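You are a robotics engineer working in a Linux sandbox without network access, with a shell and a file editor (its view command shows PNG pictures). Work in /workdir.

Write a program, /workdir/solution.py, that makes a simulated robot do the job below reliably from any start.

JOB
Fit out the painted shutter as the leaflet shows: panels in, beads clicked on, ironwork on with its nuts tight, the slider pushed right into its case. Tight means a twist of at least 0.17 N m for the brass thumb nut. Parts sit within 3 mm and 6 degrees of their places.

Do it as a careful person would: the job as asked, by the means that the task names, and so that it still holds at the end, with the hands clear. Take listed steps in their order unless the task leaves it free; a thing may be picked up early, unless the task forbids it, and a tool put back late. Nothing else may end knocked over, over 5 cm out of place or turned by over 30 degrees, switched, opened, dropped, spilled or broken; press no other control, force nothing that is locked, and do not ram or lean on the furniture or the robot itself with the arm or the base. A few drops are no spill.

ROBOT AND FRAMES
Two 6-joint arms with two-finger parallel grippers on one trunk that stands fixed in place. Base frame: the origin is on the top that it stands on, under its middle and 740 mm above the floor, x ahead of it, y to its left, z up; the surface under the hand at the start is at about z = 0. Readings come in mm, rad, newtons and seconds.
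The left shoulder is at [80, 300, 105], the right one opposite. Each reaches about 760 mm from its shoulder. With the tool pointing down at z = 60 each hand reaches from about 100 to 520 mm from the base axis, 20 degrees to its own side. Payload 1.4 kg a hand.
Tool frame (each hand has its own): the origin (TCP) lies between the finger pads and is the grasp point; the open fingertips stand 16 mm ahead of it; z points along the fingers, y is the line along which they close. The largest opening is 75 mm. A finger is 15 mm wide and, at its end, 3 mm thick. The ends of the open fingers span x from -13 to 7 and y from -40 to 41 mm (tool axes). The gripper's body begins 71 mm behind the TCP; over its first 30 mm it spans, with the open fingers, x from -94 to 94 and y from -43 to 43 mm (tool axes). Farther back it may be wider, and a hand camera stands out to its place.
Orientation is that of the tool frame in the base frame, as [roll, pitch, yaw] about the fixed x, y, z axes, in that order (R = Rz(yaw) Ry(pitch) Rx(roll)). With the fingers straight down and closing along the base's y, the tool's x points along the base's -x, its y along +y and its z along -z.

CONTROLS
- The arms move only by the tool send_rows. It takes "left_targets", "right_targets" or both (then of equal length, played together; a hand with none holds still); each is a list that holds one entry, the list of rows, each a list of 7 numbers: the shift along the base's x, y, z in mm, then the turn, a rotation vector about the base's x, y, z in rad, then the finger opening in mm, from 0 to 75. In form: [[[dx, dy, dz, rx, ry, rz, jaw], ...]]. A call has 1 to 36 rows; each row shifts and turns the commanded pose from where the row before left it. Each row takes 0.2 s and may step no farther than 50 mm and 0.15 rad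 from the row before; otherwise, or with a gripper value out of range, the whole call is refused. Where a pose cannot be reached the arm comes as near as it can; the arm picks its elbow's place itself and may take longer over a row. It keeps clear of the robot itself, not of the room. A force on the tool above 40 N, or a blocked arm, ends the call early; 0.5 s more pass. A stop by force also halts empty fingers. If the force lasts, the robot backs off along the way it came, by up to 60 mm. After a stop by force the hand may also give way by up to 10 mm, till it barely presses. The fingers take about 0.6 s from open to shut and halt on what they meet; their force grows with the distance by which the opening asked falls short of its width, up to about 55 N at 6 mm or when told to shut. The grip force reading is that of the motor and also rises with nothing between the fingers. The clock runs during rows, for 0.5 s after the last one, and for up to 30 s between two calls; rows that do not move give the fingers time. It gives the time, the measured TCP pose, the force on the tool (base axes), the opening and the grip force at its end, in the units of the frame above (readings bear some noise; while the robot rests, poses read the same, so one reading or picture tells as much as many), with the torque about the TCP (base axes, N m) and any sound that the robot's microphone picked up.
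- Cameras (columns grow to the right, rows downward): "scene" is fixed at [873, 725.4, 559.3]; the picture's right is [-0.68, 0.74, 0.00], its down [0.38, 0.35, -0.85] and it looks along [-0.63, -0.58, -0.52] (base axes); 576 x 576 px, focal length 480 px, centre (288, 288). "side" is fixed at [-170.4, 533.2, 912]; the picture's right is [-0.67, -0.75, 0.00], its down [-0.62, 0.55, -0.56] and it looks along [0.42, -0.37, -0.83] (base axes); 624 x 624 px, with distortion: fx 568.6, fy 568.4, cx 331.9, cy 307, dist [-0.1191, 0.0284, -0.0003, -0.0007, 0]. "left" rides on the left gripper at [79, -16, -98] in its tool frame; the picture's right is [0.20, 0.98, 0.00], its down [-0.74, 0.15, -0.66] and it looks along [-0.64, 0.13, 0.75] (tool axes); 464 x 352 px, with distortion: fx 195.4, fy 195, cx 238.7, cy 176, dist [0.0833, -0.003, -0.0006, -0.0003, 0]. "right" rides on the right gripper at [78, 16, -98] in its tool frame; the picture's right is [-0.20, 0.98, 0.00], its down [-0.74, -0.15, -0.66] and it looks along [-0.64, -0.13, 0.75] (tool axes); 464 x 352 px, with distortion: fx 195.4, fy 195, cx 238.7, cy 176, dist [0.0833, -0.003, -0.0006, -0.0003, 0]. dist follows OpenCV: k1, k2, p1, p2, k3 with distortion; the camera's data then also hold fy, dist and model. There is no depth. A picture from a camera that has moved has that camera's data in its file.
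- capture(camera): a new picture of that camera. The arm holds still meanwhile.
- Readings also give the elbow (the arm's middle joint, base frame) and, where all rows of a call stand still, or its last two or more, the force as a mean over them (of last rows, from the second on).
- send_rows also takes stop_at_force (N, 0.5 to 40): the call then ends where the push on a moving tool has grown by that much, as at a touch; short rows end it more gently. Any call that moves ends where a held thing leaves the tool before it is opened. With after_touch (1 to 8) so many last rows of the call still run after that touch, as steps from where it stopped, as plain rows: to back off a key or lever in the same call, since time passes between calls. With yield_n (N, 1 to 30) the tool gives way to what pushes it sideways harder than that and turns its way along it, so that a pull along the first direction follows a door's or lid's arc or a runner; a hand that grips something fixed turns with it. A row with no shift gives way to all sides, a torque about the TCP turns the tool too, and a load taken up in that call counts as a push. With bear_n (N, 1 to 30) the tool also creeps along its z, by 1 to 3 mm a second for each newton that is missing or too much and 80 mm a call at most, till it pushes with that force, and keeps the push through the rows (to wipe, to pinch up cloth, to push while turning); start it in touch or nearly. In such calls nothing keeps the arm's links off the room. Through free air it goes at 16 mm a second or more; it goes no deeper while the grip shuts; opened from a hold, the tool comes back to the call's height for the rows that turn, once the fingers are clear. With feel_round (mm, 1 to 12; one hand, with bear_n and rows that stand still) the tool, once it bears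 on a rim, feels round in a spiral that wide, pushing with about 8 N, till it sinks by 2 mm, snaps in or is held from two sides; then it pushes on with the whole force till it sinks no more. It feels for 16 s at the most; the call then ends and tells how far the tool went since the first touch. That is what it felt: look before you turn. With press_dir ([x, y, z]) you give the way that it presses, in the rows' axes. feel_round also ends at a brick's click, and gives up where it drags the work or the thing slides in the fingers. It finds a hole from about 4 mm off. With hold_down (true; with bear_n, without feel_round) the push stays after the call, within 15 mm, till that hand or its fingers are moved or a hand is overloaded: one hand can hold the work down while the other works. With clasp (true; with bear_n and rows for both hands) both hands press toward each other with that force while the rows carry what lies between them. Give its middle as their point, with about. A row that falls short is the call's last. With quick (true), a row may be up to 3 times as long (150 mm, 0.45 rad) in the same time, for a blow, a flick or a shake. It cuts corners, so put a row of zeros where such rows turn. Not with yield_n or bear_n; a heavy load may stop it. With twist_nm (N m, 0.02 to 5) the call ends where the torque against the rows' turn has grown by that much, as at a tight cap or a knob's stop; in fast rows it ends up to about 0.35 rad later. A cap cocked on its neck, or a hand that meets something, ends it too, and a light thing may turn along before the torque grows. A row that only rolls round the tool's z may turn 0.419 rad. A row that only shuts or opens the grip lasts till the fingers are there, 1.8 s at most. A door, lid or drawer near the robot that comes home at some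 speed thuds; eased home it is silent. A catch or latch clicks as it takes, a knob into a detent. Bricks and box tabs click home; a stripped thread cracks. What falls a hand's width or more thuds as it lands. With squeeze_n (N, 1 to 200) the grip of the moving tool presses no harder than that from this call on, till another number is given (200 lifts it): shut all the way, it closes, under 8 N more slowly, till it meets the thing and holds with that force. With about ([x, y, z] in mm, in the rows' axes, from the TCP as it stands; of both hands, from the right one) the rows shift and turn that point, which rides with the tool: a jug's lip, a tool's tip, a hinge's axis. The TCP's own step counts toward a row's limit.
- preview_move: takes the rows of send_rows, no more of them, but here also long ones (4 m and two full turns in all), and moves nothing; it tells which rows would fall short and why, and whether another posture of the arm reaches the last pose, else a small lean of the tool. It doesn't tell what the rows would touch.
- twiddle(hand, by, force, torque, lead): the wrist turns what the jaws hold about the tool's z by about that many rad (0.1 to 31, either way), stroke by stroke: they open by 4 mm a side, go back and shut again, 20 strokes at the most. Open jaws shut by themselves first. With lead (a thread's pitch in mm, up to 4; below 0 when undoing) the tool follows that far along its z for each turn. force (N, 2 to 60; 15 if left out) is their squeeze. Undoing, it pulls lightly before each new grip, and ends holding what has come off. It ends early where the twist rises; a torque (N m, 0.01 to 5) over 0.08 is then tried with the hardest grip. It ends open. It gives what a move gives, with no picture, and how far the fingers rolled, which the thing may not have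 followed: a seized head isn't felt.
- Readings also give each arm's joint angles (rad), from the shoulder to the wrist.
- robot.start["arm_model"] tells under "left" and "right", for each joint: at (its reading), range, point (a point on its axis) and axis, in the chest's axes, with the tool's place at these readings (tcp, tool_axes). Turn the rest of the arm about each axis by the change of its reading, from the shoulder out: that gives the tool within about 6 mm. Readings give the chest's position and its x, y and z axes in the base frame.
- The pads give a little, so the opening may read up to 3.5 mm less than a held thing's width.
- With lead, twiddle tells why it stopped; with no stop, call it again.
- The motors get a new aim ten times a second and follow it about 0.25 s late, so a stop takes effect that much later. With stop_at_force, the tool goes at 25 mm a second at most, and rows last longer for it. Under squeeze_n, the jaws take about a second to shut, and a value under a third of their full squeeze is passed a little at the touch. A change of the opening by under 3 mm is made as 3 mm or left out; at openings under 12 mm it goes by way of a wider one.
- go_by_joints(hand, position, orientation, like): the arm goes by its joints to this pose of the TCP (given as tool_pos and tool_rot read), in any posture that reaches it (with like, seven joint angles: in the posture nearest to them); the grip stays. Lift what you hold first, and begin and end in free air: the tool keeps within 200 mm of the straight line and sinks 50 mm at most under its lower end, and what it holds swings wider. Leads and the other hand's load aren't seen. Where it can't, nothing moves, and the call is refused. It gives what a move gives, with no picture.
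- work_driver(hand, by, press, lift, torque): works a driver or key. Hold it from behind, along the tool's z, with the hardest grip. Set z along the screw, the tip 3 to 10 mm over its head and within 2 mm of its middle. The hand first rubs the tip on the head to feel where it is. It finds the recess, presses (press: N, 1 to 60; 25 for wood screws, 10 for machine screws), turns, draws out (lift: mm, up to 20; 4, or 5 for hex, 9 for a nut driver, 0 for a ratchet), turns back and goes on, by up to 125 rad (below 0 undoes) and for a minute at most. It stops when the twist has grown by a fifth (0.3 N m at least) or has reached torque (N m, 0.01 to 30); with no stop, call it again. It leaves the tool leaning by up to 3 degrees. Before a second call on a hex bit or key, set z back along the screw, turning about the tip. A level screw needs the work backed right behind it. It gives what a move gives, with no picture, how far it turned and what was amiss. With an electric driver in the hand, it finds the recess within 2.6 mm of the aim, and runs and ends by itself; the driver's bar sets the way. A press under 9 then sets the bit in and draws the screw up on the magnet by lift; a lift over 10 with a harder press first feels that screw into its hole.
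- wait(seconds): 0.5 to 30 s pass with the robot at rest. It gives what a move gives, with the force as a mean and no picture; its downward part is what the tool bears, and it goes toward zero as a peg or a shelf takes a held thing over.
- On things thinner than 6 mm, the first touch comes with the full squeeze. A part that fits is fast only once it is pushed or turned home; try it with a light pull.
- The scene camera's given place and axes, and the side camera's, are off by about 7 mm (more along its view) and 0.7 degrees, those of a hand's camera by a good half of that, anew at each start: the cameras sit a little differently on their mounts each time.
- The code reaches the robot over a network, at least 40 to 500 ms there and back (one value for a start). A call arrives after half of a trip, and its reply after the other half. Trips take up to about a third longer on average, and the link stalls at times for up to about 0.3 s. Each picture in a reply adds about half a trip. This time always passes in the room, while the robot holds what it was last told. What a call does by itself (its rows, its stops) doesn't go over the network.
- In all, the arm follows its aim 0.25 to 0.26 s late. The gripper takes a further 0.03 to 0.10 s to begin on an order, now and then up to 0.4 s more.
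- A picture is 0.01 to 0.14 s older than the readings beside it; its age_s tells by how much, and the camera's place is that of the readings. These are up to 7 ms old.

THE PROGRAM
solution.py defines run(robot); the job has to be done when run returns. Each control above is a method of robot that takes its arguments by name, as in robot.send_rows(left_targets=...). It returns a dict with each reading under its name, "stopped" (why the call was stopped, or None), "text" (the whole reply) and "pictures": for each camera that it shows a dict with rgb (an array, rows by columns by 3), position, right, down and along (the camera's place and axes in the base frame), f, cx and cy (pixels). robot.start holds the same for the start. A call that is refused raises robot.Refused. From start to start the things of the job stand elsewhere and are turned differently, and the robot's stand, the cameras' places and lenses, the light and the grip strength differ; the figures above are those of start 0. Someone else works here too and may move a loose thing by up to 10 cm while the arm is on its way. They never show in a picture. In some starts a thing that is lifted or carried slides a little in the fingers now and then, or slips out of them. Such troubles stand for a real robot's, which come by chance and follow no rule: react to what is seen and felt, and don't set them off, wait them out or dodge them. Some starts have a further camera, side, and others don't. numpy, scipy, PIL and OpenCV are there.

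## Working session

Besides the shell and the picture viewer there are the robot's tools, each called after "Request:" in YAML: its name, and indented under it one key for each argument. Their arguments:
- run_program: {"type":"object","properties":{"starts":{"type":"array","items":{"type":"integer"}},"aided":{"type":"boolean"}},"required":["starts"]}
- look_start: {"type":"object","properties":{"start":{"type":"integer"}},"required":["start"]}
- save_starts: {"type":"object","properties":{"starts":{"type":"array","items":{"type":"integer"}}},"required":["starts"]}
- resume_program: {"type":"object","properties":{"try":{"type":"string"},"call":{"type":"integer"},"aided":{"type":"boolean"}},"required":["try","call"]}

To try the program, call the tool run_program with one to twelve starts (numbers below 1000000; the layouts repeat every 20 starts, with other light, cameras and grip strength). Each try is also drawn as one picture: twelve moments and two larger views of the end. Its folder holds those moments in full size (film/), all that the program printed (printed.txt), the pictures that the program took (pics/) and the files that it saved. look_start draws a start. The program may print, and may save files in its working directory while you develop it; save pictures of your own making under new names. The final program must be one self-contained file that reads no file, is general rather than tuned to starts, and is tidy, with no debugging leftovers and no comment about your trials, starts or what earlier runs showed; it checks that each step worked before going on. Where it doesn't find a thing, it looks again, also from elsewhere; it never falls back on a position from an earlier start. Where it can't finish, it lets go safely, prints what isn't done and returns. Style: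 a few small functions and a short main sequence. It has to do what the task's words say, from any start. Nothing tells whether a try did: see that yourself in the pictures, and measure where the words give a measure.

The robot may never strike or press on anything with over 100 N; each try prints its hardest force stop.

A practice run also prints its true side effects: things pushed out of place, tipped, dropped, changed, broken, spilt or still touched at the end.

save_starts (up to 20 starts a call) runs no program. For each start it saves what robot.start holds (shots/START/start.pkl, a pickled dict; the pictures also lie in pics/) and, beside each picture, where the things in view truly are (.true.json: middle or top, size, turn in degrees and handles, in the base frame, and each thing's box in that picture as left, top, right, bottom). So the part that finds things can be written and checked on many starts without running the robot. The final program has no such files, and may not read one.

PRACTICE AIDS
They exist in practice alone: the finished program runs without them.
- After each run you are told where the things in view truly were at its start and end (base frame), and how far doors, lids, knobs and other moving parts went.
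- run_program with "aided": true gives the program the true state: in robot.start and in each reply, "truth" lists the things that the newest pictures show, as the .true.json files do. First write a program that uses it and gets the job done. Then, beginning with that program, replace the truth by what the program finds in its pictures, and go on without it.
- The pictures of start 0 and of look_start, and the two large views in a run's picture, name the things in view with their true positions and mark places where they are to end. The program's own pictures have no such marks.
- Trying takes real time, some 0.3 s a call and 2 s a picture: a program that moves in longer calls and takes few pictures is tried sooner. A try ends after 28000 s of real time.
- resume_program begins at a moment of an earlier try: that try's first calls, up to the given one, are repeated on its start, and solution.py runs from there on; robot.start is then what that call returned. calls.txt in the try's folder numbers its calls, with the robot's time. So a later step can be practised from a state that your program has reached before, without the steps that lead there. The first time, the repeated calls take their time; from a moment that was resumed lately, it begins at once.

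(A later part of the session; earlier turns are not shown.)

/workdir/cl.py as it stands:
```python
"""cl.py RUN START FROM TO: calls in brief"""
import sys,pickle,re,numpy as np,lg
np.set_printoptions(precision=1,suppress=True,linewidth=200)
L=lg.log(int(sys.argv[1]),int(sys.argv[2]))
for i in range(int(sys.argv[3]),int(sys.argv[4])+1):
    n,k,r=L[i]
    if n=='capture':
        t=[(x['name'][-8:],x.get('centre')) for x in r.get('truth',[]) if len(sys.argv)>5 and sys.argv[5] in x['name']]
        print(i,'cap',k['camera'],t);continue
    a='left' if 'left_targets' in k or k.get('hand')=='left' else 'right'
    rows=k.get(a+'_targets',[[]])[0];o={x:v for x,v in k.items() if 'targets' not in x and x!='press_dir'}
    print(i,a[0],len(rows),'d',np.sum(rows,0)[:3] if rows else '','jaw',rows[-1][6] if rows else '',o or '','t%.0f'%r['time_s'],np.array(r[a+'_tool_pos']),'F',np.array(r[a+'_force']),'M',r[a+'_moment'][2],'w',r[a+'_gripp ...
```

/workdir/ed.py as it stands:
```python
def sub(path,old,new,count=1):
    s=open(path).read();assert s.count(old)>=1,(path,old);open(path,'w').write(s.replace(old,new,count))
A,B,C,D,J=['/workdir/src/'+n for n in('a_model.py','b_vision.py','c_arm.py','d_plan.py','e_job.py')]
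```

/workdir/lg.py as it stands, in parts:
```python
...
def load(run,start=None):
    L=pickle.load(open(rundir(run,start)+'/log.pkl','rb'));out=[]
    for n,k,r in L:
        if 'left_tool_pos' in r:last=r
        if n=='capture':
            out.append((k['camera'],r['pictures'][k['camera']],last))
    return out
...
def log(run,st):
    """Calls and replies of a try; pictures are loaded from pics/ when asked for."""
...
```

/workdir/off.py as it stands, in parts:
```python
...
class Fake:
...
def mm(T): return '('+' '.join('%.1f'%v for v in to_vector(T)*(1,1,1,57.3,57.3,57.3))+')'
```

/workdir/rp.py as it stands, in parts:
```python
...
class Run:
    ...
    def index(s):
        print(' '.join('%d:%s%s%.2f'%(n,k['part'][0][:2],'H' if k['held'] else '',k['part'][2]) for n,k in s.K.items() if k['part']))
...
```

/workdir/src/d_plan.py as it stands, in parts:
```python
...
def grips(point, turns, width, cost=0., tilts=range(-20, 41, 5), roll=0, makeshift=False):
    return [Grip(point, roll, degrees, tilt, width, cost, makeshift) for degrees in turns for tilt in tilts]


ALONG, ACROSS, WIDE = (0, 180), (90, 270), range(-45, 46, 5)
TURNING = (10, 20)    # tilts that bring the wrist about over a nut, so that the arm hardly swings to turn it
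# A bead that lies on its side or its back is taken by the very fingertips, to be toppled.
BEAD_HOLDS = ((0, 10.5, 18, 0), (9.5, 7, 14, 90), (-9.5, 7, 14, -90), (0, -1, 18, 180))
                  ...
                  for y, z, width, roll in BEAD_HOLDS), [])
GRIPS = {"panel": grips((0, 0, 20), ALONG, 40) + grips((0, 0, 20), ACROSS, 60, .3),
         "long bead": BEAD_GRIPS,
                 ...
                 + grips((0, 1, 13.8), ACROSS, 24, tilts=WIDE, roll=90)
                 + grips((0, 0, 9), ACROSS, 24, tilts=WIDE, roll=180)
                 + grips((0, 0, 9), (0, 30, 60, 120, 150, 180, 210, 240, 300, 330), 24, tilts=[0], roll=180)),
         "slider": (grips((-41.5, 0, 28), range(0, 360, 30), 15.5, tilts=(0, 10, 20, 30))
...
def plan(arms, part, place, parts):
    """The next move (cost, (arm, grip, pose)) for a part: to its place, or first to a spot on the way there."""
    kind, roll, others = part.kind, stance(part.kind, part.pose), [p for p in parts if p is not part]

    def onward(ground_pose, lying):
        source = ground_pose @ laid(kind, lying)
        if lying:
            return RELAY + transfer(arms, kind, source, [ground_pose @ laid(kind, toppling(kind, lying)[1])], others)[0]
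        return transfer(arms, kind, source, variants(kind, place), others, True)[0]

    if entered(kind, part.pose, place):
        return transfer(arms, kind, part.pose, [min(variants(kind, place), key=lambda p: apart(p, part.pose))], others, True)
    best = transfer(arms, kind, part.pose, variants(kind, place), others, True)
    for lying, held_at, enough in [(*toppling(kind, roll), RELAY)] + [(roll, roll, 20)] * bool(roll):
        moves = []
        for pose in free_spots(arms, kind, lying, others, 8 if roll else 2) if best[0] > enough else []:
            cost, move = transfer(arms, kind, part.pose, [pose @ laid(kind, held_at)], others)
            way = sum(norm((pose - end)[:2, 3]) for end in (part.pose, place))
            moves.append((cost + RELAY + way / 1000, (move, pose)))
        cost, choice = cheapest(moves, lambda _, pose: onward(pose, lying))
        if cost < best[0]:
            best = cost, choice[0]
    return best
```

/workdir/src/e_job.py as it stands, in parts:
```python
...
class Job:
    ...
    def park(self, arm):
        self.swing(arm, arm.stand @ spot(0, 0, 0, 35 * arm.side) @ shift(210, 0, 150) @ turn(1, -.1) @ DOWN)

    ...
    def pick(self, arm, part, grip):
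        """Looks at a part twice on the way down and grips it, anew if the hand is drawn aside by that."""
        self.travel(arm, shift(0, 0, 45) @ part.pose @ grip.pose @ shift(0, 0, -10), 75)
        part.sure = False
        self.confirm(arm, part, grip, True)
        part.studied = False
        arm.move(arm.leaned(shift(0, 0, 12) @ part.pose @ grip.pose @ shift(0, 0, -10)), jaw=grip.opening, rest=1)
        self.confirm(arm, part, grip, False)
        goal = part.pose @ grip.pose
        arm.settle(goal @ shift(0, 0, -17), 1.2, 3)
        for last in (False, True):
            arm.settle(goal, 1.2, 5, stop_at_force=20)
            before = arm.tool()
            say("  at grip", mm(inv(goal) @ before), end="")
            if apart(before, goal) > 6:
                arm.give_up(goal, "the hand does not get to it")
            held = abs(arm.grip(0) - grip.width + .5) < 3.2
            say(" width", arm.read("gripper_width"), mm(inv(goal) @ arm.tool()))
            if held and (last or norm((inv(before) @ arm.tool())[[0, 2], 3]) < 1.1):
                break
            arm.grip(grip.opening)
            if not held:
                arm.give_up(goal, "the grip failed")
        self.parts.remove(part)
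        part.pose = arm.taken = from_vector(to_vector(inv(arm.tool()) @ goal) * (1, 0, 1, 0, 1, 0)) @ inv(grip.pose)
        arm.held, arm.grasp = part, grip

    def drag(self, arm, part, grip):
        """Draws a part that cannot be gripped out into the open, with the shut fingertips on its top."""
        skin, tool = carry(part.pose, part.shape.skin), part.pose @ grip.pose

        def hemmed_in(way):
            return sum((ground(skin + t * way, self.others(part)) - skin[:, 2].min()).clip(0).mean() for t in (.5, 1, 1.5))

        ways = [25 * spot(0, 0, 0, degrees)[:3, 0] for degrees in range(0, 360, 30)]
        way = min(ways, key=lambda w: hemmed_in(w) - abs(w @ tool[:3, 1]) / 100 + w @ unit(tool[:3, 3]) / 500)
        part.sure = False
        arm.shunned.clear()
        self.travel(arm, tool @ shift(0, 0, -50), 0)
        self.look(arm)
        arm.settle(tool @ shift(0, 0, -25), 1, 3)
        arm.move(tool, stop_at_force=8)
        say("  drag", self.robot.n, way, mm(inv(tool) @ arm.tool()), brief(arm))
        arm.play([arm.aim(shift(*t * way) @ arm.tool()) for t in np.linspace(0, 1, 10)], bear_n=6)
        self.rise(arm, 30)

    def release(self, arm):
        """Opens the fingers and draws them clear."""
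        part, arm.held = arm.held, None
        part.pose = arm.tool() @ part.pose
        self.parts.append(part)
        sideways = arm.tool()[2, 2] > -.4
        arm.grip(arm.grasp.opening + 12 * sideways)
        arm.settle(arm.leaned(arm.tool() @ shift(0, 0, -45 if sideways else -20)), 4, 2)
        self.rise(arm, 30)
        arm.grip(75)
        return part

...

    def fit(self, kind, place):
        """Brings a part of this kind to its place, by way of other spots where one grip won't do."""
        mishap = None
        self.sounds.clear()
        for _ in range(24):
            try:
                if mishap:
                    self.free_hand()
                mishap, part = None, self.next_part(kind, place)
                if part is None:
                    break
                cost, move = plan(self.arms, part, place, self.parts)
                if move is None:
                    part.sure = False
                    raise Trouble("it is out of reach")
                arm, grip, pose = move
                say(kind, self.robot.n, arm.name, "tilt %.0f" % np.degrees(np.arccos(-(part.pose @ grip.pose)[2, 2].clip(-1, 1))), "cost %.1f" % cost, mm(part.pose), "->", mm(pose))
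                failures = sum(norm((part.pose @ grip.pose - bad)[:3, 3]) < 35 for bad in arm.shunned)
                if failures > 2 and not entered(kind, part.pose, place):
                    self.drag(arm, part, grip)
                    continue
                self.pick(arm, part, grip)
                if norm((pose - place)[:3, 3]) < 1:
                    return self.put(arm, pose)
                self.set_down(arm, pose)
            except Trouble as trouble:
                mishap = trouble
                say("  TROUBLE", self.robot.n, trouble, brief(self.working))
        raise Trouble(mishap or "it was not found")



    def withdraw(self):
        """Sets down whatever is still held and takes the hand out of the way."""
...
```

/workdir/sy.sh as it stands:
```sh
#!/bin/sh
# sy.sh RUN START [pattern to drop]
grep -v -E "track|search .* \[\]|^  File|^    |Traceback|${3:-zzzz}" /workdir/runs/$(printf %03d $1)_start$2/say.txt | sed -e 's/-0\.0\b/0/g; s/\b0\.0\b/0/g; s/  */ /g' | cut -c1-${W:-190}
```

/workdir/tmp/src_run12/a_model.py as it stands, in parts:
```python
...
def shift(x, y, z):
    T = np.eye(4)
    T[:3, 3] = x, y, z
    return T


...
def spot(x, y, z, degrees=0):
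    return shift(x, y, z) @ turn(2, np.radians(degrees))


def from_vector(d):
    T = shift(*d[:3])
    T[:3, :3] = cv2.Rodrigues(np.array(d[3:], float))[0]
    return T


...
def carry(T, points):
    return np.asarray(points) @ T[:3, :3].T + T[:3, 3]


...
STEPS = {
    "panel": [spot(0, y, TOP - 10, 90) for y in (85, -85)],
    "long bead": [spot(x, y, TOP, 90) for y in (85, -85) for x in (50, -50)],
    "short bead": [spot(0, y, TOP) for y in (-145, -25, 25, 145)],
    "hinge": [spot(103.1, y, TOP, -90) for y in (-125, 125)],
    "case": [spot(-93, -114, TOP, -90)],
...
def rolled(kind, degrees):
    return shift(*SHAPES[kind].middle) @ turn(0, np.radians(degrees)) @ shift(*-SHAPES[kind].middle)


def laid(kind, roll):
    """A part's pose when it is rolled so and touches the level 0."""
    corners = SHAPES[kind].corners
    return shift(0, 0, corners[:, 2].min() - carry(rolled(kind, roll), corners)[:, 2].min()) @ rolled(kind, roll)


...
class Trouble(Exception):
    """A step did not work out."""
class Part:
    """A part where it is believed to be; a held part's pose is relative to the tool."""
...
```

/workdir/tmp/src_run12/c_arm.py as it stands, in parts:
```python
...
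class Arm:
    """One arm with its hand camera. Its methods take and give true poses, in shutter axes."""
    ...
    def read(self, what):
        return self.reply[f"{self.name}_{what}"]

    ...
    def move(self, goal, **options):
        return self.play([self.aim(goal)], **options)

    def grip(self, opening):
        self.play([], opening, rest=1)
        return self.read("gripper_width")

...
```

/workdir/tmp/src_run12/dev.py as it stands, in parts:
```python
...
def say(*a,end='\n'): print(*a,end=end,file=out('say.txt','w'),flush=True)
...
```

```bash
cd /workdir && W=170 ./sy.sh 12 4 "confirm" | head -70; cat runs/012_start4/printed.txt | head -20
```

```text
0.77 0.75 0.81 0.73 0.70 0.79 0.32 [17.2 0.1 1.4] [-0.1 -1.2 0.1 0.7 1. 0.4 -0.6 -0.4] [139. 148.3 148.3]
0.70 0.79 0.81 0.77 0.83 0.79 0.72 [20.2 0.7 1.9] [ 0.1 -0.3 0.7 -0.1 1.2 1.3 -1.6 1. ] [117. 109.7 108.6]
start 4 missing [] lo0.94 lo0.92 ca0.88 lo0.91 lo0.91 pa0.86 pa0.85 sl0.86 hi0.88 hi0.88 sh0.88 sh0.88 nu0.90 ha0.71 nu0.89 nu0.89 nu0.88 nu0.87 sh0.79 sh0.76
short bead to wall 0 (20.0 232.0 9.0 0 0 0)
 at grip (0 -0.2 0.9 -0.1 -0.1 0) width 17.0 (0.2 -0.1 1.1 -0.1 -0.1 0)
 set down 44 (-0.6 -0.9 -0.8 0 0 0.2) F[ 0. -0.6 8.8] w17.0 
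 locate 0.82 64 short bead 3 0.82 0.82 0.05 0.82 (18.4 210.8 8.9 0.6 -0.2 -0.4)
short bead 64 left tilt 1 cost 15.0 (18.4 210.8 8.9 0.6 -0.2 -0.4) -> (0 145.0 36.7 0 0 0)
 at grip (1.1 1.2 -23.7 0.4 -0.1 0.1) TROUBLE 72 the hand does not get to it F[ 0.9 1.7 16. ] w30.0 stops so far: 1, the hardest at 48 N / row 1: the force on the tool pa
 locate 0.78 80 short bead 3 0.78 0.06 0.08 0.78 (18.4 210.7 9.0 0.4 -0.4 -0.6)
short bead 80 left tilt 1 cost 16.7 (18.4 210.7 9.0 0.4 -0.4 -0.6) -> (0 145.0 36.7 0 0 0)
 at grip (1.0 -0.8 -23.4 1.0 0 -0.1) TROUBLE 88 the hand does not get to it F[ 1.1 1.4 14.7] w29.5 stops so far: 2, the hardest at 48 N / row 1: the force on the tool pas
 locate 0.80 96 short bead 3 0.80 0.06 0.80 (18.5 210.8 9.0 0.8 -0.3 -0.5)
short bead 96 left tilt 15 cost 17.6 (18.5 210.8 9.0 0.8 -0.3 -0.5) -> (0 145.0 36.7 0 0 0)
 at grip (-1.7 0.2 -25.0 0.7 -0.5 0.4) TROUBLE 104 the hand does not get to it F[-1.3 1.9 18.9] w30.3 stops so far: 4, the hardest at 48 N / row 1: the force on the tool 
 locate 0.79 112 short bead 3 0.79 0.55 0.05 0.79 (18.5 210.8 8.9 0.9 -0.3 -0.4)
short bead 112 left tilt 30 cost 18.1 (18.5 210.8 8.9 0.9 -0.3 -0.4) -> (-90.0 120.0 36.7 0 0 -90.0)
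 drag 118 [ 0. 25. 0.] (-2.7 0.5 -12.7 -0.2 -0.4 0.1) F[ 0.4 -0.7 1.2] w0.0 stops so far: 4, the hardest at 48 N / row 1: FORCE
 locate 0.76 126 short bead 3 0.76 0.06 0.76 (18.6 210.6 8.9 0.7 -0.4 -0.5)
short bead 126 left tilt 1 cost 15.1 (18.6 210.6 8.9 0.7 -0.4 -0.5) -> (0 145.0 36.7 0 0 0)
 at grip (5.0 1.2 -23.5 0.4 1.0 0) TROUBLE 134 the hand does not get to it F[ 0. 1.2 15.1] w29.8 stops so far: 5, the hardest at 54 N / row 1: the force on the tool passe
 locate 0.79 142 short bead 3 0.79 0.06 0.79 (18.5 210.6 9.0 0.5 -0.2 -0.4)
short bead 142 left tilt 1 cost 16.8 (18.5 210.6 9.0 0.5 -0.2 -0.4) -> (0 145.0 36.7 0 0 0)
 at grip (4.3 0.9 -23.0 0.8 0.9 -0.1) TROUBLE 150 the hand does not get to it F[ 1.3 1.3 14.8] w30.3 stops so far: 6, the hardest at 54 N / row 1: the force on the tool p
 locate 0.77 158 short bead 3 0.77 0.05 0.08 0.77 (18.6 210.6 9.0 0.4 -0.2 -0.4)
short bead 158 left tilt 15 cost 17.3 (18.6 210.6 9.0 0.4 -0.2 -0.4) -> (0 145.0 36.7 0 0 0)
 at grip (-3.5 -0.2 -24.6 0.4 -0.9 0.1) TROUBLE 166 the hand does not get to it F[-2.2 2.7 17.5] w30.2 stops so far: 7, the hardest at 54 N / row 1: the force on the tool
 locate 0.78 174 short bead 3 0.78 0.50 0.05 0.78 (18.5 210.6 9.1 0.5 -0.2 -0.5)
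short bead 174 left tilt 15 cost 17.6 (18.5 210.6 9.1 0.5 -0.2 -0.5) -> (0 160.0 36.7 0 0 0)
 drag 178 [ 0. 25. 0.] (-0.2 -0.4 -11.5 -0.1 0 0) F[-0.3 0.5 4.5] w0.0 stops so far: 7, the hardest at 54 N / row 1: FORCE
 locate 0.78 186 short bead 3 0.78 0.06 0.78 (18.6 210.4 9.0 0.3 -0.3 -0.5)
short bead 186 left tilt 0 cost 14.7 (18.6 210.4 9.0 0.3 -0.3 -0.5) -> (0 145.0 36.7 0 0 0)
 at grip (1.0 -0.1 -23.1 0.7 0.2 -0.1) TROUBLE 194 the hand does not get to it F[ 0.7 0.6 16. ] w29.7 stops so far: 8, the hardest at 54 N / row 1: the force on the tool 
 locate 0.80 202 short bead 3 0.79 0.06 0.08 0.80 (18.6 210.5 8.9 0.6 -0.3 -0.4)
short bead 202 left tilt 1 cost 17.0 (18.6 210.5 8.9 0.6 -0.3 -0.4) -> (0 145.0 36.7 0 0 0)
 at grip (4.4 -0.5 -23.3 0.6 0.6 0.1) TROUBLE 210 the hand does not get to it F[ 1.1 1.6 14. ] w30.3 stops so far: 9, the hardest at 54 N / row 1: the force on the tool p
 locate 0.81 218 short bead 3 0.81 0.06 0.81 (18.6 210.5 8.9 0.4 -0.1 -0.4)
short bead 218 left tilt 15 cost 17.5 (18.6 210.5 8.9 0.4 -0.1 -0.4) -> (0 145.0 36.7 0 0 0)
 at grip (-3.9 -0.7 -24.6 0.6 -0.9 0.1) TROUBLE 226 the hand does not get to it F[-2. 0.9 16.8] w29.5 stops so far: 10, the hardest at 54 N / row 1: the force on the tool
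 locate 0.79 234 short bead 3 0.79 0.52 0.06 0.78 (18.6 210.4 8.9 0.5 -0.2 -0.5)
short bead 234 left tilt 15 cost 18.0 (18.6 210.4 8.9 0.5 -0.2 -0.5) -> (0 160.0 36.7 0 0 0)
 drag 239 [ 0. 25. 0.] (-0.1 0.6 -11.7 -0.1 -0.1 -0.4) F[-0.1 -0.7 5.6] w0.0 stops so far: 10, the hardest at 54 N / row 1: FORCE
 locate 0.80 247 short bead 3 0.80 0.05 0.80 (18.7 210.3 9.0 0.7 -0.3 -0.3)
short bead 247 left tilt 1 cost 15.0 (18.7 210.3 9.0 0.7 -0.3 -0.3) -> (0 145.0 36.7 0 0 0)
 at grip (5.6 0.7 -23.8 0.6 0.9 0.2) TROUBLE 255 the hand does not get to it F[ 1.1 1.7 14.4] w30.2 stops so far: 11, the hardest at 54 N / row 1: the force on the tool p
 locate 0.79 263 short bead 3 0.79 0.06 0.79 (18.5 210.4 9.0 1.0 -0.3 -0.3)
short bead 263 left tilt 1 cost 17.1 (18.5 210.4 9.0 1.0 -0.3 -0.3) -> (0 145.0 36.7 0 0 0)
 at grip (3.6 0.8 -23.1 0.3 0.5 0) TROUBLE 271 the hand does not get to it F[ 0.4 1.3 14.5] w29.8 stops so far: 12, the hardest at 54 N / row 1: the force on the tool pas
 locate 0.77 279 short bead 3 0.77 0.06 0.77 (18.6 210.4 8.9 0.9 -0.2 -0.3)
short bead 279 left tilt 15 cost 17.6 (18.6 210.4 8.9 0.9 -0.2 -0.3) -> (0 145.0 36.7 0 0 0)
 at grip (-2.8 -0.6 -25.3 1.2 -0.9 0.2) TROUBLE 287 the hand does not get to it F[-1.8 1.5 16.1] w30.3 stops so far: 14, the hardest at 54 N / row 1: the force on the too
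 locate 0.80 295 short bead 3 0.80 0.06 0.80 (18.6 210.3 9.0 0.6 -0.2 -0.4)
short bead 295 left tilt 15 cost 17.9 (18.6 210.3 9.0 0.6 -0.2 -0.4) -> (0 160.0 36.7 0 0 0)
 drag 300 [ 0. 25. 0.] (0 0.1 -11.8 -0.3 0 -0.2) F[0.5 1.5 3.5] w0.0 stops so far: 14, the hardest at 54 N / row 1: FORCE
 locate 0.80 308 short bead 3 0.80 0.06 0.80 (18.8 210.2 9.0 0.2 -0.2 -0.4)
short bead 308 left tilt 0 cost 14.6 (18.8 210.2 9.0 0.2 -0.2 -0.4) -> (0 145.0 36.7 0 0 0)
 at grip (5.1 -8.5 -22.7 3.1 1.0 -0.5) TROUBLE 316 the hand does not get to it F[ 0.3 1.6 12.8] w30.4 stops so far: 15, the hardest at 54 N / row 1: the force on the tool
 locate 0.81 324 short bead 3 0.81 0.81 0.06 0.80 (18.8 210.2 8.9 0.5 -0.1 -0.4)
short bead 324 left tilt 1 cost 16.9 (18.8 210.2 8.9 0.5 -0.1 -0.4) -> (0 145.0 36.7 0 0 0)
 at grip (6.3 0.8 -23.5 0.8 0.8 0) TROUBLE 332 the hand does not get to it F[ 1.4 1.9 15.1] w29.8 stops so far: 16, the hardest at 54 N / row 1: the force on the tool pas
 locate 0.80 340 short bead 3 0.80 0.50 0.05 0.79 (18.6 210.2 8.9 1.0 -0.4 -0.3)
short bead 340 left tilt 15 cost 17.9 (18.6 210.2 8.9 1.0 -0.4 -0.3) -> (0 145.0 36.7 0 0 0)
 at grip (-2.3 -0.2 -25.3 1.0 -0.7 0.2) TROUBLE 348 the hand does not get to it F[-1. 1. 15.6] w30.2 stops so far: 18, the hardest at 54 N / row 1: the force on the tool 
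 locate 0.82 356 short bead 3 0.81 0.42 0.05 0.82 (18.6 210.3 9.0 1.0 -0.1 -0.2)
short bead 356 left tilt 15 cost 18.2 (18.6 210.3 9.0 1.0 -0.1 -0.2) -> (0 160.0 36.7 0 0 0)
 drag 361 [ 0. 25. 0.] (-0.2 0.7 -11.9 -0.2 0.2 0.2) F[0.2 0. 5.4] w0.0 stops so far: 18, the hardest at 54 N / row 1: FORCE
 locate 0.79 369 short bead 3 0.79 0.05 0.79 (18.7 210.1 8.9 0.5 -0.3 -0.2)
short bead 369 left tilt 1 cost 14.9 (18.7 210.1 8.9 0.5 -0.3 -0.2) -> (0 145.0 36.7 0 0 0)
 at grip (1.4 0.5 -23.5 0.5 0 0.2) TROUBLE 377 the hand does not get to it F[ 1. 1.5 14.9] w30.2 stops so far: 19, the hardest at 54 N / row 1: the force on the tool pass
 locate 0.78 385 short bead 3 0.78 0.06 0.78 (18.8 210.1 9.0 0.7 -0.2 -0.2)
```

```bash
cd /workdir && python cl.py 12 4 175 181; python cl.py 12 4 237 241; python - <<'E'
import lg
L=lg.log(12,4)
print(L[179][2]['text'][-700:])
E
```

```text
175 l 15 d [  8.5 -48.4 -28.2] jaw 0.0  t386 [357.1 171.8  78.1] F [-0.2  0.4  0.9] M -0.05 w 0.0 g 41.8  
176 cap left []
177 l 2 d [  6.9  -0.3 -24.1] jaw 0.0  t388 [363.5 171.4  54.1] F [-0.2  0.5 -0.1] M 0.0 w 0.0 g 41.2  
178 l 1 d [  6.9   0.2 -24.4] jaw 0.0 {'stop_at_force': 8} t390 [367.7 171.1  40.9] F [-0.3  0.5  4.5] M -0.01 w 0.0 g 41.7 stopped in row 1 (left hand): the force on the too 
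179 l 10 d [ 0.1 25.5 -0.1] jaw 0.0 {'bear_n': 6} t392 [368.2 195.3  37.6] F [ 0.8 -0.3  0.1] M 0.03 w 0.0 g 41.1  
180 l 2 d [ 0.3  0.2 30.2] jaw 0.0  t393 [369.6 196.2  68.5] F [-0.1 -0.3 -0.4] M -0.02 w 0.0 g 41.3  
181 l 9 d [-52.4 -56.7  38.6] jaw 75.0  t396 [317.1 139.4 105.3] F [ 1.2 -0.3 -0.3] M 0.02 w 74.5 g 0.0  
237 l 2 d [  7.3  -1.8 -22.8] jaw 0.0  t508 [363.3 169.9  55.6] F [0.1 0.2 2. ] M -0.01 w 0.0 g 40.9  
238 l 2 d [ 0.5  1.6 -1.7] jaw 0.0  t509 [364.3 171.1  53.6] F [ 0.4 -0.6 -0.1] M 0.01 w 0.0 g 41.3  
239 l 1 d [  5.8   0.4 -24.1] jaw 0.0 {'stop_at_force': 8} t511 [367.3 172.1  41. ] F [-0.1 -0.7  5.6] M 0.0 w 0.0 g 41.5 stopped in row 1 (left hand): the force on the too 
240 l 10 d [ 0.1 25.5 -0.1] jaw 0.0 {'bear_n': 6} t514 [368.8 195.4  38.5] F [ 0.3 -0.5 -0.9] M 0.03 w 0.0 g 40.8  
241 l 2 d [ 0.3  0.2 30.2] jaw 0.0  t515 [368.4 195.6  67.3] F [-0.2  0.3  0.7] M 0.03 w 0.0 g 40.8  
left_force: [0.8, -0.3, 0.1]
left_moment: [-0.05, 0.0, 0.03]
left_gripper_width: 0.0
left_grip_force: 41.1
left_joint angles: [0.335, 0.169, 0.0, 1.983, 0.724, 1.67, 0.332]
left_elbow: [121.2, 279.1, 365.1]
right_tool_pos: [220.6, -423.4, 153.3]
right_tool_rot: [3.119, 0.127, 2.484]
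right_force: [0.1, -0.7, 0.2]
right_moment: [0.01, 0.01, 0.01]
right_gripper_width: 75.0
right_grip_force: 0.1
right_joint angles: [-0.672, -0.208, 0.0, 1.883, 1.339, 1.546, -0.014]
right_elbow: [33.1, -279.0, 362.9]
left joints allow a turn about the tool's z of: [2.443, -1.745]
chest position: [-0.1, 0.1, 104.7]
chest axes: [[1.0, 0.0, 0.0], [0.0, 1.0, 0.0], [0.0, 0.0, 1.0]]
stops so far: 7, the hardest at 54 N
```

```bash
cd /workdir && python - <<'E'
from ed import *
s=open(J).read()
a=s.index('    def drag(');b=s.index('    def release(')
s=s[:a]+s[b:]
a=s.index('                failures = sum(');b=s.index('                self.pick(arm, part, grip)')
s=s[:a]+s[b:]
s=s.replace('''was not found")



    def''','''was not found")

    def''')
open(J,'w').write(s)
sub(J,'jaw=grip.opening, rest=1)','jaw=grip.opening, rest=1,\n                 stop_at_force=20)')
sub(J,'shift(0, 0, -17), 1.2, 3)','shift(0, 0, -17), 1.2, 3, stop_at_force=20)')
s=open(D).read()
a=s.index('# A bead that lies on its side');b=s.index('GRIPS = {"panel"')
s=s[:a]+'''

def bead_grips(y, z, width, roll):
    """Grips on a bead in one stance: by its middle, by its ends, and aslant to wedge a finger in beside a wall."""
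    ways = grips((0, y, z), ALONG, width, roll=roll)
    for side in (1, -1):
        ways += grips((26 * side, y, z), ALONG, width, 1, range(-45, 46, 15), roll, True)
        for x in (-30, 0, 30):
            point = carry(rolled("short bead", -roll), (x, 6 * side, 13))
            ways += grips(point, ALONG, width, 3, (-20, 0, 20), roll + 18 * side, True)
    return ways


# A bead that lies on its side or its back is taken by the very fingertips, to be toppled.
BEAD_GRIPS = bead_grips(0, 10.5, 18, 0) + bead_grips(9.5, 7, 14, 90) + bead_grips(-9.5, 7, 14, -90) + bead_grips(0, -1, 18, 180)
'''+s[b:]
open(D,'w').write(s)
sub(D,'''                 + grips((0, 0, 9), ACROSS, 24, tilts=WIDE, roll=180)
''','''                 + grips((0, 2, 9.8), ALONG, 20, 1, WIDE, 90)
                 + grips((0, 0, 9), ACROSS, 24, tilts=WIDE, roll=180)
''')
E
cat > t44.py <<'E'
from off import *
Arm.reaches=lambda s,g:True
st=pickle.load(open('shots/0/start.pkl','rb'));R=Fake(st)
def arms_of(d):
    S=pickle.load(open(d+'/snaps.pkl','rb'));sn=S[max(S)];arms=[]
    for v in sn['arms']:
        arm=Arm(R,v['name'],set());vars(arm).update(v);arm.shunned=[];arms.append(arm)
    return arms
def show(arms,part,place):
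    t=time.time();cost,move=plan(arms,part,place,[part])
    print('%.1f'%cost,move and (move[0].name,mm(move[1].pose),move[1].width,mm(move[2])),'%.1fs'%(time.time()-t))
if __name__=='__main__':
    arms=arms_of('runs/012_start38')
    show(arms,Part('nut',from_vector(np.array([-215.9,-315.1,11.3,48.8,-93.9,-94.3])/(1,1,1,57.3,57.3,57.3))),STEPS['nut'][4])
    arms=arms_of('runs/011_start12')
    for roll in (0,90,180):
        for gap in (0,3,6,9):
            show(arms,Part('short bead',spot(18,200+gap+(8.55 if roll!=90 else 6.25),9)@laid('short bead',roll)),STEPS['short bead'][3])
E
python t44.py
```

```text
5.0 ('right', '(-0.0 9.7 16.1 80.2 80.2 -61.5)', 24, '(-91.7 -81.7 38.4 6.8 16.5 134.2)') 13.3s
14.4 ('left', '(0.0 0.0 19.5 0.0 180.0 0.0)', 18, '(0.0 145.0 36.7 0.0 0.0 0.0)') 8.5s
11.2 ('left', '(-30.0 8.8 21.6 0.0 177.8 -28.2)', 18, '(0.0 160.0 36.7 0.0 0.0 0.0)') 9.8s
8.1 ('left', '(-30.0 8.8 21.6 0.0 177.8 -28.2)', 18, '(0.0 160.0 36.7 0.0 0.0 0.0)') 10.5s
6.1 ('left', '(-30.0 8.8 21.6 0.0 177.8 -28.2)', 18, '(0.0 160.0 36.7 0.0 0.0 0.0)') 9.2s
13.0 ('left', '(0.0 18.5 7.0 0.0 127.3 -127.3)', 14, '(0.0 243.4 13.4 30.0 0.0 0.0)') 7.9s
13.0 ('left', '(0.0 18.5 7.0 0.0 127.3 -127.3)', 14, '(0.0 243.4 13.4 30.0 0.0 0.0)') 6.3s
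13.0 ('left', '(0.0 18.5 7.0 0.0 127.3 -127.3)', 14, '(0.0 243.4 13.4 30.0 0.0 0.0)') 6.5s
9.2 ('left', '(0.0 18.5 7.0 0.0 127.3 -127.3)', 14, '(0.0 243.4 13.4 30.0 0.0 0.0)') 7.0s
19.2 ('left', '(-5.2 0.0 -8.4 -54.1 0.0 -171.7)', 18, '(0.0 245.9 23.6 120.0 0.0 0.0)') 7.4s
19.2 ('left', '(-5.2 0.0 -8.4 -54.1 0.0 -171.7)', 18, '(0.0 245.9 23.6 120.0 0.0 0.0)') 5.1s
19.2 ('left', '(-5.2 0.0 -8.4 -54.1 0.0 -171.7)', 18, '(0.0 245.9 23.6 120.0 0.0 0.0)') 6.2s
15.2 ('left', '(0.0 0.0 -10.0 -0.0 0.0 -180.0)', 18, '(0.0 245.9 23.6 120.0 0.0 0.0)') 7.3s
```

```bash
cd /workdir && python - <<'E'
from ed import *
sub(D,'(roll, roll, 20)','(roll, roll, 12)')
E
cat > t45.py <<'E'
from t44 import *
Arm.reaches=lambda s,g:norm((g-s.stand)[:2,3])>130
arms=arms_of('runs/012_start38')
T=from_vector(np.array([-215.9,-315.1,11.3,48.8,-93.9,-94.3])/(1,1,1,57.3,57.3,57.3))
print([norm((T-a.stand)[:2,3]) for a in arms],T[:3,2])
show(arms,Part('nut',T),STEPS['nut'][4])
for d in (20,40,60,90):
    show(arms,Part('nut',spot(*T[:3,3],d)@shift(*-T[:3,3])@T),STEPS['nut'][4])
E
python t45.py; tail -30 runs/012_start38/say.txt | cut -c1-200 | head -8
```

```text
[np.float64(507.21200695567137), np.float64(111.10364530473335)] [-0.8  0.6  0. ]
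6.3 ('left', '(-0.0 7.4 20.2 100.8 -100.8 41.8)', 24, '(-187.4 -240.0 1.7 11.0 11.0 89.5)') 25.8s
5.6 ('left', '(-0.0 9.2 17.6 87.3 87.3 -55.6)', 24, '(-187.4 -240.0 1.7 11.0 11.0 89.5)') 22.2s
7.9 ('left', '(-5.8 8.9 9.8 -37.9 104.1 -104.1)', 20, '(-83.1 -73.1 48.4 84.9 -35.2 -35.2)') 22.5s
6.1 ('left', '(0.0 8.8 9.3 46.7 -46.7 80.9)', 24, '(-194.8 -240.0 11.7 69.3 69.3 69.3)') 19.4s
7.2 ('left', '(0.0 8.4 8.6 42.9 42.9 -82.4)', 24, '(-96.9 -73.1 48.4 84.9 35.2 35.2)') 21.4s
  locate 0.68 1530 nut 3 0.68 0.65 (-215.8 -314.7 10.5 49.7 -93.1 -93.2)
  TROUBLE 1530 it is out of reach F[0.1 0.2 0.6] w74.9 
  locate 0.68 1537 nut 3 0.68 0.68 (-215.8 -315.0 10.4 48.4 -93.9 -94.7)
  TROUBLE 1537 it is out of reach F[ 1.2 -0.6  0.6] w74.9 
  locate 0.68 1545 nut 3 0.68 0.68 (-215.7 -314.5 10.5 49.2 -93.4 -93.7)
  TROUBLE 1545 it is out of reach F[0.9 0.7 0. ] w74.9 
  locate 0.64 1552 nut 3 0.43 0.31 0.42 0.33 0.32 0.32 0.26 0.26 0.38 0.44 0.49 0.42 0.02 0.43 0.25 0.00 0.00 0.20 0.18 0.00 0.00 0.00 (-216.0 -314.7 10.7 49.6 -92.8 -93.3)
  TROUBLE 1552 it is out of reach F[ 0.7 -0.5  0.3] w74.9 
```

```bash
cd /workdir && python - <<'E'
from ed import *
s=open(J).read()
a=s.index('                cost, move = plan(');b=s.index('                self.pick(arm, part, grip)')
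s=s[:a]+'''                arm, grip, pose = self.next_move(part, place)
'''+s[b:]
s=s.replace('''    def fit(self, kind, place):''','''    def next_move(self, part, place):
        """Plans a part's next move; where there is none, once more with the arms out of each other's way."""
        for _ in range(2):
            cost, move = plan(self.arms, part, place, self.parts)
            if cost < np.inf:
                say(part.kind, self.robot.n, move[0].name, "tilt %d" % move[1].tilt, "cost %.1f" % cost, mm(part.pose), "->", mm(move[2]))
                return move
            self.park(self.working)
            for arm in self.arms:
                arm.previewed.clear()
        part.sure = False
        raise Trouble("it is out of reach")

    def fit(self, kind, place):''')
open(J,'w').write(s)
E
grep -n -B3 -A22 "confirm 528" runs/012_start14/say.txt | grep -v track | cut -c1-190; echo; grep -B6 -A6 "TROUBLE 368" runs/012_start37/say.txt | cut -c1-190; echo;  grep -B8 -A6 "TROUBLE 1080" runs/012_start37/say.txt | cut -c1-190; echo; grep -B3 -A9 "confirm 404" runs/012_start38/say.txt | cut -c1-190; cat rp.py
```

```text
170-  set down 520 (1.1 0.7 0.2 0.1 0.1 -0.4) F[0.9 1.1 1.7] w22.7 row 1: FORCE
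171-nut 524 right tilt 0 cost 3.3 (-183.9 -199.3 0.0 0.0 0.0 -0.4) -> (-185.0 -200.0 0.0 0.0 0.0 0.0)
172-  confirm 526 0.40 (0.1 -0.5 0.0 0.0 -0.0 0.2) 0.00
173:  confirm 528 0.15 (0.2 0.0 0.0 0.0 -0.0 -0.0) 0.00
174-  TROUBLE 528 it lies otherwise than it seemed F[ 0.  -0.1  0.6] w35.8 
175-  locate 0.67 535 nut 3 0.67 0.01 0.67 (-183.8 -199.5 -0.3 -0.9 -0.7 0.3)
176-nut 535 right tilt 1 cost 3.3 (-183.8 -199.5 -0.3 -0.9 -0.7 0.3) -> (-185.0 -200.0 0.0 0.0 0.0 0.0)
177-  confirm 537 0.53 (0.1 0.3 -0.0 -0.0 -0.0 0.4) 0.00
178-  confirm 539 0.05 (-0.2 -0.4 -0.0 -0.0 -0.0 -0.1) 0.00
179-  TROUBLE 539 it lies otherwise than it seemed F[ 0.9 -0.1  0.2] w35.8 
180-  locate 0.65 546 nut 3 0.39 0.23 0.20 0.25 0.21 0.24 0.17 0.35 0.28 0.24 0.29 0.37 0.21 0.36 0.36 0.25 0.27 0.35 0.35 0.35 0.41 0.42 (-183.9 -199.5 -0.2 -0.9 -0.3 0.9)
181-nut 546 right tilt 1 cost 3.3 (-183.9 -199.5 -0.2 -0.9 -0.3 0.9) -> (-185.0 -200.0 0.0 0.0 0.0 0.0)
182-  confirm 548 0.26 (-0.1 0.1 -0.0 0.0 -0.0 0.2) 0.00
183-  TROUBLE 548 it lies otherwise than it seemed F[-0.7  0.8  0.5] w74.7 
184-  locate 0.68 555 nut 3 0.68 0.03 0.02 0.68 (-183.9 -199.5 -0.0 -0.7 0.0 0.8)
185-nut 555 right tilt 1 cost 3.3 (-183.9 -199.5 -0.0 -0.7 0.0 0.8) -> (-185.0 -200.0 0.0 0.0 0.0 0.0)
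186-  drag 560 [12.5 21.7  0. ] (1.0 -1.7 -10.9 0.3 0.4 0.0) F[-0.9  0.2  0.9] w0.0 row 1: FORCE
187-  locate 0.86 568 nut 3 0.86 0.02 0.04 0.08 (-181.7 -195.8 5.9 18.2 81.6 133.7)
188-nut 568 right tilt 2 cost 3.6 (-181.7 -195.8 5.9 18.2 81.6 133.7) -> (-186.7 -121.7 1.7 6.8 16.5 134.2)
189-  confirm 570 0.78 (-0.1 0.1 -0.1 -0.0 -0.1 -0.1) 0.00
190-  confirm 572 0.73 (-0.3 0.1 -0.1 -0.0 1.1 0.5) 0.00
191-  at grip (0.3 -0.2 0.7 -0.3 0.1 0.1) width 22.3 (0.3 -0.3 1.2 -0.3 0.2 -0.1)
193-  SLID (-1.0 0.0 0.3 -0.0 -1.3 -0.0) 0.53 0.70
194-  set down 581 (1.1 -2.2 0.5 -0.7 -0.7 -0.1) F[-0.3 -0.9  3. ] w22.3 
195-  locate 0.72 591 nut 3 0.72 0.72 (-188.4 -119.5 -0.1 -2.4 0.2 134.7)

  in? 349 (0.0 -0.3 -1.8 0.2 0.1 -0.3) F[0.1 0.1 8.4] w17.0 
  result 355 0.87 1.00 (-0.5 0.4 0.2 0.0 -0.1 0.2)
hinge 355 right tilt 35 cost 1.7 (155.0 320.7 8.9 0.0 0.1 68.3) -> (103.1 -125.0 36.7 0.0 0.0 -90.0)
  confirm 357 0.66 (0.7 1.3 -0.2 0.0 -0.2 0.4) 0.53
  confirm 359 0.74 (-0.5 -0.4 0.3 -0.1 -0.2 -0.1) 0.00
  at grip (2.0 2.1 0.9 -0.5 0.6 0.3) width 0.0 (0.2 1.4 0.0 -0.5 0.4 0.2)
  TROUBLE 368 the grip failed F[1.6 0.5 0.4] w27.0 
  locate 0.50 376 hinge 3 0.14 0.07 0.07 0.08 0.07 0.27 0.15 0.13 0.06 0.12 0.18 0.46 0.45 0.44 0.26 0.46 0.45 0.46 0.43 0.46 0.27 0.46 (213.1 317.7 8.3 -0.5 -0.4 3.9)
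hinge 376 left tilt 20 cost 3.6 (213.1 317.7 8.3 -0.5 -0.4 3.9) -> (0.0 240.0 9.0 -0.0 -0.0 -90.0)
  confirm 378 0.79 (-2.2 -0.2 -0.1 0.1 0.0 -0.1) 0.00
  confirm 380 0.77 (-1.7 -1.1 -0.0 0.1 0.1 0.0) 0.00
  at grip (-1.1 -0.4 0.3 0.3 0.1 0.0) width 15.0 (-1.2 0.6 0.5 0.1 -0.1 -0.1)
    track 0.19 0.19 (-0.1 -0.1 0.2 0.2 -0.0 -0.2)

    track 0.45 0.45 (-0.5 0.1 0.1 -0.1 -0.0 -0.2)
    track 0.54 0.54 (-0.6 0.1 0.1 -0.2 0.5 -0.4)
    track 0.80 0.80 (-0.6 0.1 0.1 -0.2 0.5 -0.4)
  hover 1071 (112.5 -0.0 0.2 0.1 -0.1 -0.0)
  in? 1074 (-1.3 -1.3 4.5 0.3 -3.7 -0.9) F[ 0.7 -8.4 -7.4] w14.8 stops so far: 3, the hardest at 44 N
  in? 1075 (0.6 -1.9 8.6 0.7 -8.8 -2.4) F[ 0.7 -1.7 -1.4] w14.8 went since the first touch: [0.4, 2.4, -0.3] / stops so far: 3, the hardest at 44 N / row 6: it sank and bears again, or is he
  in? 1077 (-3.4 -1.4 4.1 -0.3 -3.2 -0.4) F[  0.9 -10.4  -7.1] w14.8 stops so far: 3, the hardest at 44 N
    track 0.22 0.22 (-0.6 0.0 0.0 0.0 0.4 -0.6)
  TROUBLE 1080 it has turned in the fingers F[ 0.9 -0.6 -1.1] w14.8 stops so far: 3, the hardest at 44 N
    track 0.20 0.43 (-1.4 -0.1 3.4 -0.3 -10.0 -4.4)
  SLID (-1.4 -0.1 3.4 -0.3 -10.0 -4.4) 0.20 0.43
  set down 1085 (-0.3 -0.5 -1.9 -0.4 0.1 -0.0) F[-0.6  0.4  3.9] w14.8 stops so far: 3, the hardest at 44 N
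slider 1089 right tilt 0 cost 0.0 (-90.4 -279.8 9.0 -0.0 -0.0 -90.0) -> (-93.0 -150.0 40.5 0.0 0.0 -90.0)
  confirm 1091 0.77 (-3.4 0.9 0.0 -0.1 0.1 0.9) 0.46
  confirm 1093 0.67 (-0.2 0.4 -0.0 -0.1 0.1 0.1) 0.00

  in? 396 (-0.6 -0.8 -2.7 0.4 0.1 0.1) F[ 1.7 -1.2  7.5] w14.9 
  result 402 0.77 1.00 (-0.6 -0.4 -0.0 -0.0 -0.1 -0.2)
case 402 left tilt 35 cost 1.5 (185.6 -103.8 9.0 0.0 -0.0 -89.9) -> (-93.0 -114.0 36.7 0.0 0.0 -90.0)
  confirm 404 0.19 (0.4 -0.1 0.0 -0.0 0.2 1.4) 0.34
  TROUBLE 404 it lies otherwise than it seemed F[-3.1  1.5 -0.8] w74.5 
  locate 0.45 411 case 3 0.35 0.27 0.30 0.26 0.29 0.30 0.28 0.25 0.27 0.31 0.21 0.45 0.41 0.34 0.26 0.00 0.00 0.45 0.00 0.44 0.37 0.00 (185.3 -104.1 8.7 -0.3 0.8 -90.1)
case 411 left tilt 40 cost 3.8 (185.3 -104.1 8.7 -0.3 0.8 -90.1) -> (-93.0 -114.0 36.7 0.0 0.0 -90.0)
  confirm 414 0.20 (-0.1 -1.7 0.1 0.0 -0.0 1.5) 0.00
  TROUBLE 414 it lies otherwise than it seemed F[ 0.5 -0.4  0.3] w74.5 
  locate 0.52 422 case 3 0.31 0.32 0.29 0.27 0.28 0.19 0.31 0.24 0.27 0.35 0.21 0.46 0.42 0.52 0.18 0.00 0.20 0.51 0.00 0.47 0.52 0.42 (185.4 -104.1 9.3 0.2 -0.2 -90.0)
case 422 right tilt 40 cost 5.0 (185.4 -104.1 9.3 0.2 -0.2 -90.0) -> (-93.0 -114.0 36.7 0.0 0.0 -90.0)
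  confirm 425 0.76 (-0.1 0.1 -0.3 -0.1 -0.2 0.1) 0.00
  confirm 427 0.63 (-0.9 -0.3 -0.1 0.1 0.1 -0.1) 0.00
from off import *
class Run:
    def __init__(s,run,st=None):
        s.d=lg.rundir(run,st);s.L=lg.log(run,st);s.K={k['n']:k for k in pickle.load(open(s.d+'/looks.pkl','rb'))}
    def get(s,n):
        k=s.K[n];v=View(s.L[n][2]['pictures'][k['arm']]);v.pose=k['pose'].copy();v.width=k['width'];v.rgb*=k.get('gains',1)
        arm=Arm.__new__(Arm);arm.mount=k['mount'];arm.side=1 if k['arm']=='left' else -1;arm.mask_hand(v)
        parts=[]
        for kind,pose,f in k['parts']:
            parts.append(Part(kind,pose));parts[-1].fitted=f
        p=k['part'] and Part(*k['part'])
        return v,parts,p,(k['mount'] if k['held'] else None)
    def index(s):
        print(' '.join('%d:%s%s%.2f'%(n,k['part'][0][:2],'H' if k['held'] else '',k['part'][2]) for n,k in s.K.items() if k['part']))
def detail(v,parts,p,mount,S=2,w=None,size=(620,470),gam=.65,dots=True):
    back=inv(v.pose);scene=[(SHUTTER,back)]+[(q.shape,back@q.pose) for q in parts];which=[0]+[i+1 for i,q in enumerate(parts) if q.fitted]
    c=v.centre
    if p:
        scene.append((p.shape,(back if mount is None else inv(mount))@p.pose));which.append(len(scene)-1)
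        if w:c=v.pixels(scene[-1][1][:3,3])
    S=size[0]/(w or 464);M=np.array([[S,0,size[0]/2-S*c[0]],[0,S,size[1]/2-S*c[1]]])
    im=cv2.warpAffine((255*(v.rgb/255)**gam*(.75+.25*v.free[...,None])).astype(np.uint8),M,size,flags=cv2.INTER_CUBIC)
    for i in which if dots else []:
        pts,nrm,mv,sides,fl=outline(v,*scene[i],scene,bool(p) and i==len(scene)-1);u=v.pixels(pts);off,mer=find_edges(v,u,nrm,sides,2)
        for q,o,m,n in zip(u,off,mer,nrm):
            a=tuple(np.rint(M@np.r_[q,1]).astype(int));own=p and i==len(scene)-1
            cv2.circle(im,a,1,((0,255,0) if own else (0,160,255)) if m>.35 else (255,255,0) if m>0 else (255,0,255),-1)
            if m>0 and abs(o)>.7:cv2.line(im,a,tuple(np.rint(M@np.r_[q+o*n,1]).astype(int)),(255,255,255))
    return im
def show(r,ns,path='v/a.png',cols=3,**k):
    lg.sheet([detail(*r.get(n),**k) for n in ns],path,cols=cols,labels=ns)
if __name__=='__main__':
    r=Run(int(sys.argv[1]),int(sys.argv[2]))
    if len(sys.argv)>3: show(r,[int(a) for a in sys.argv[3].split(',')],w=int(sys.argv[4]) if len(sys.argv)>4 else None)
    else: r.index()
```

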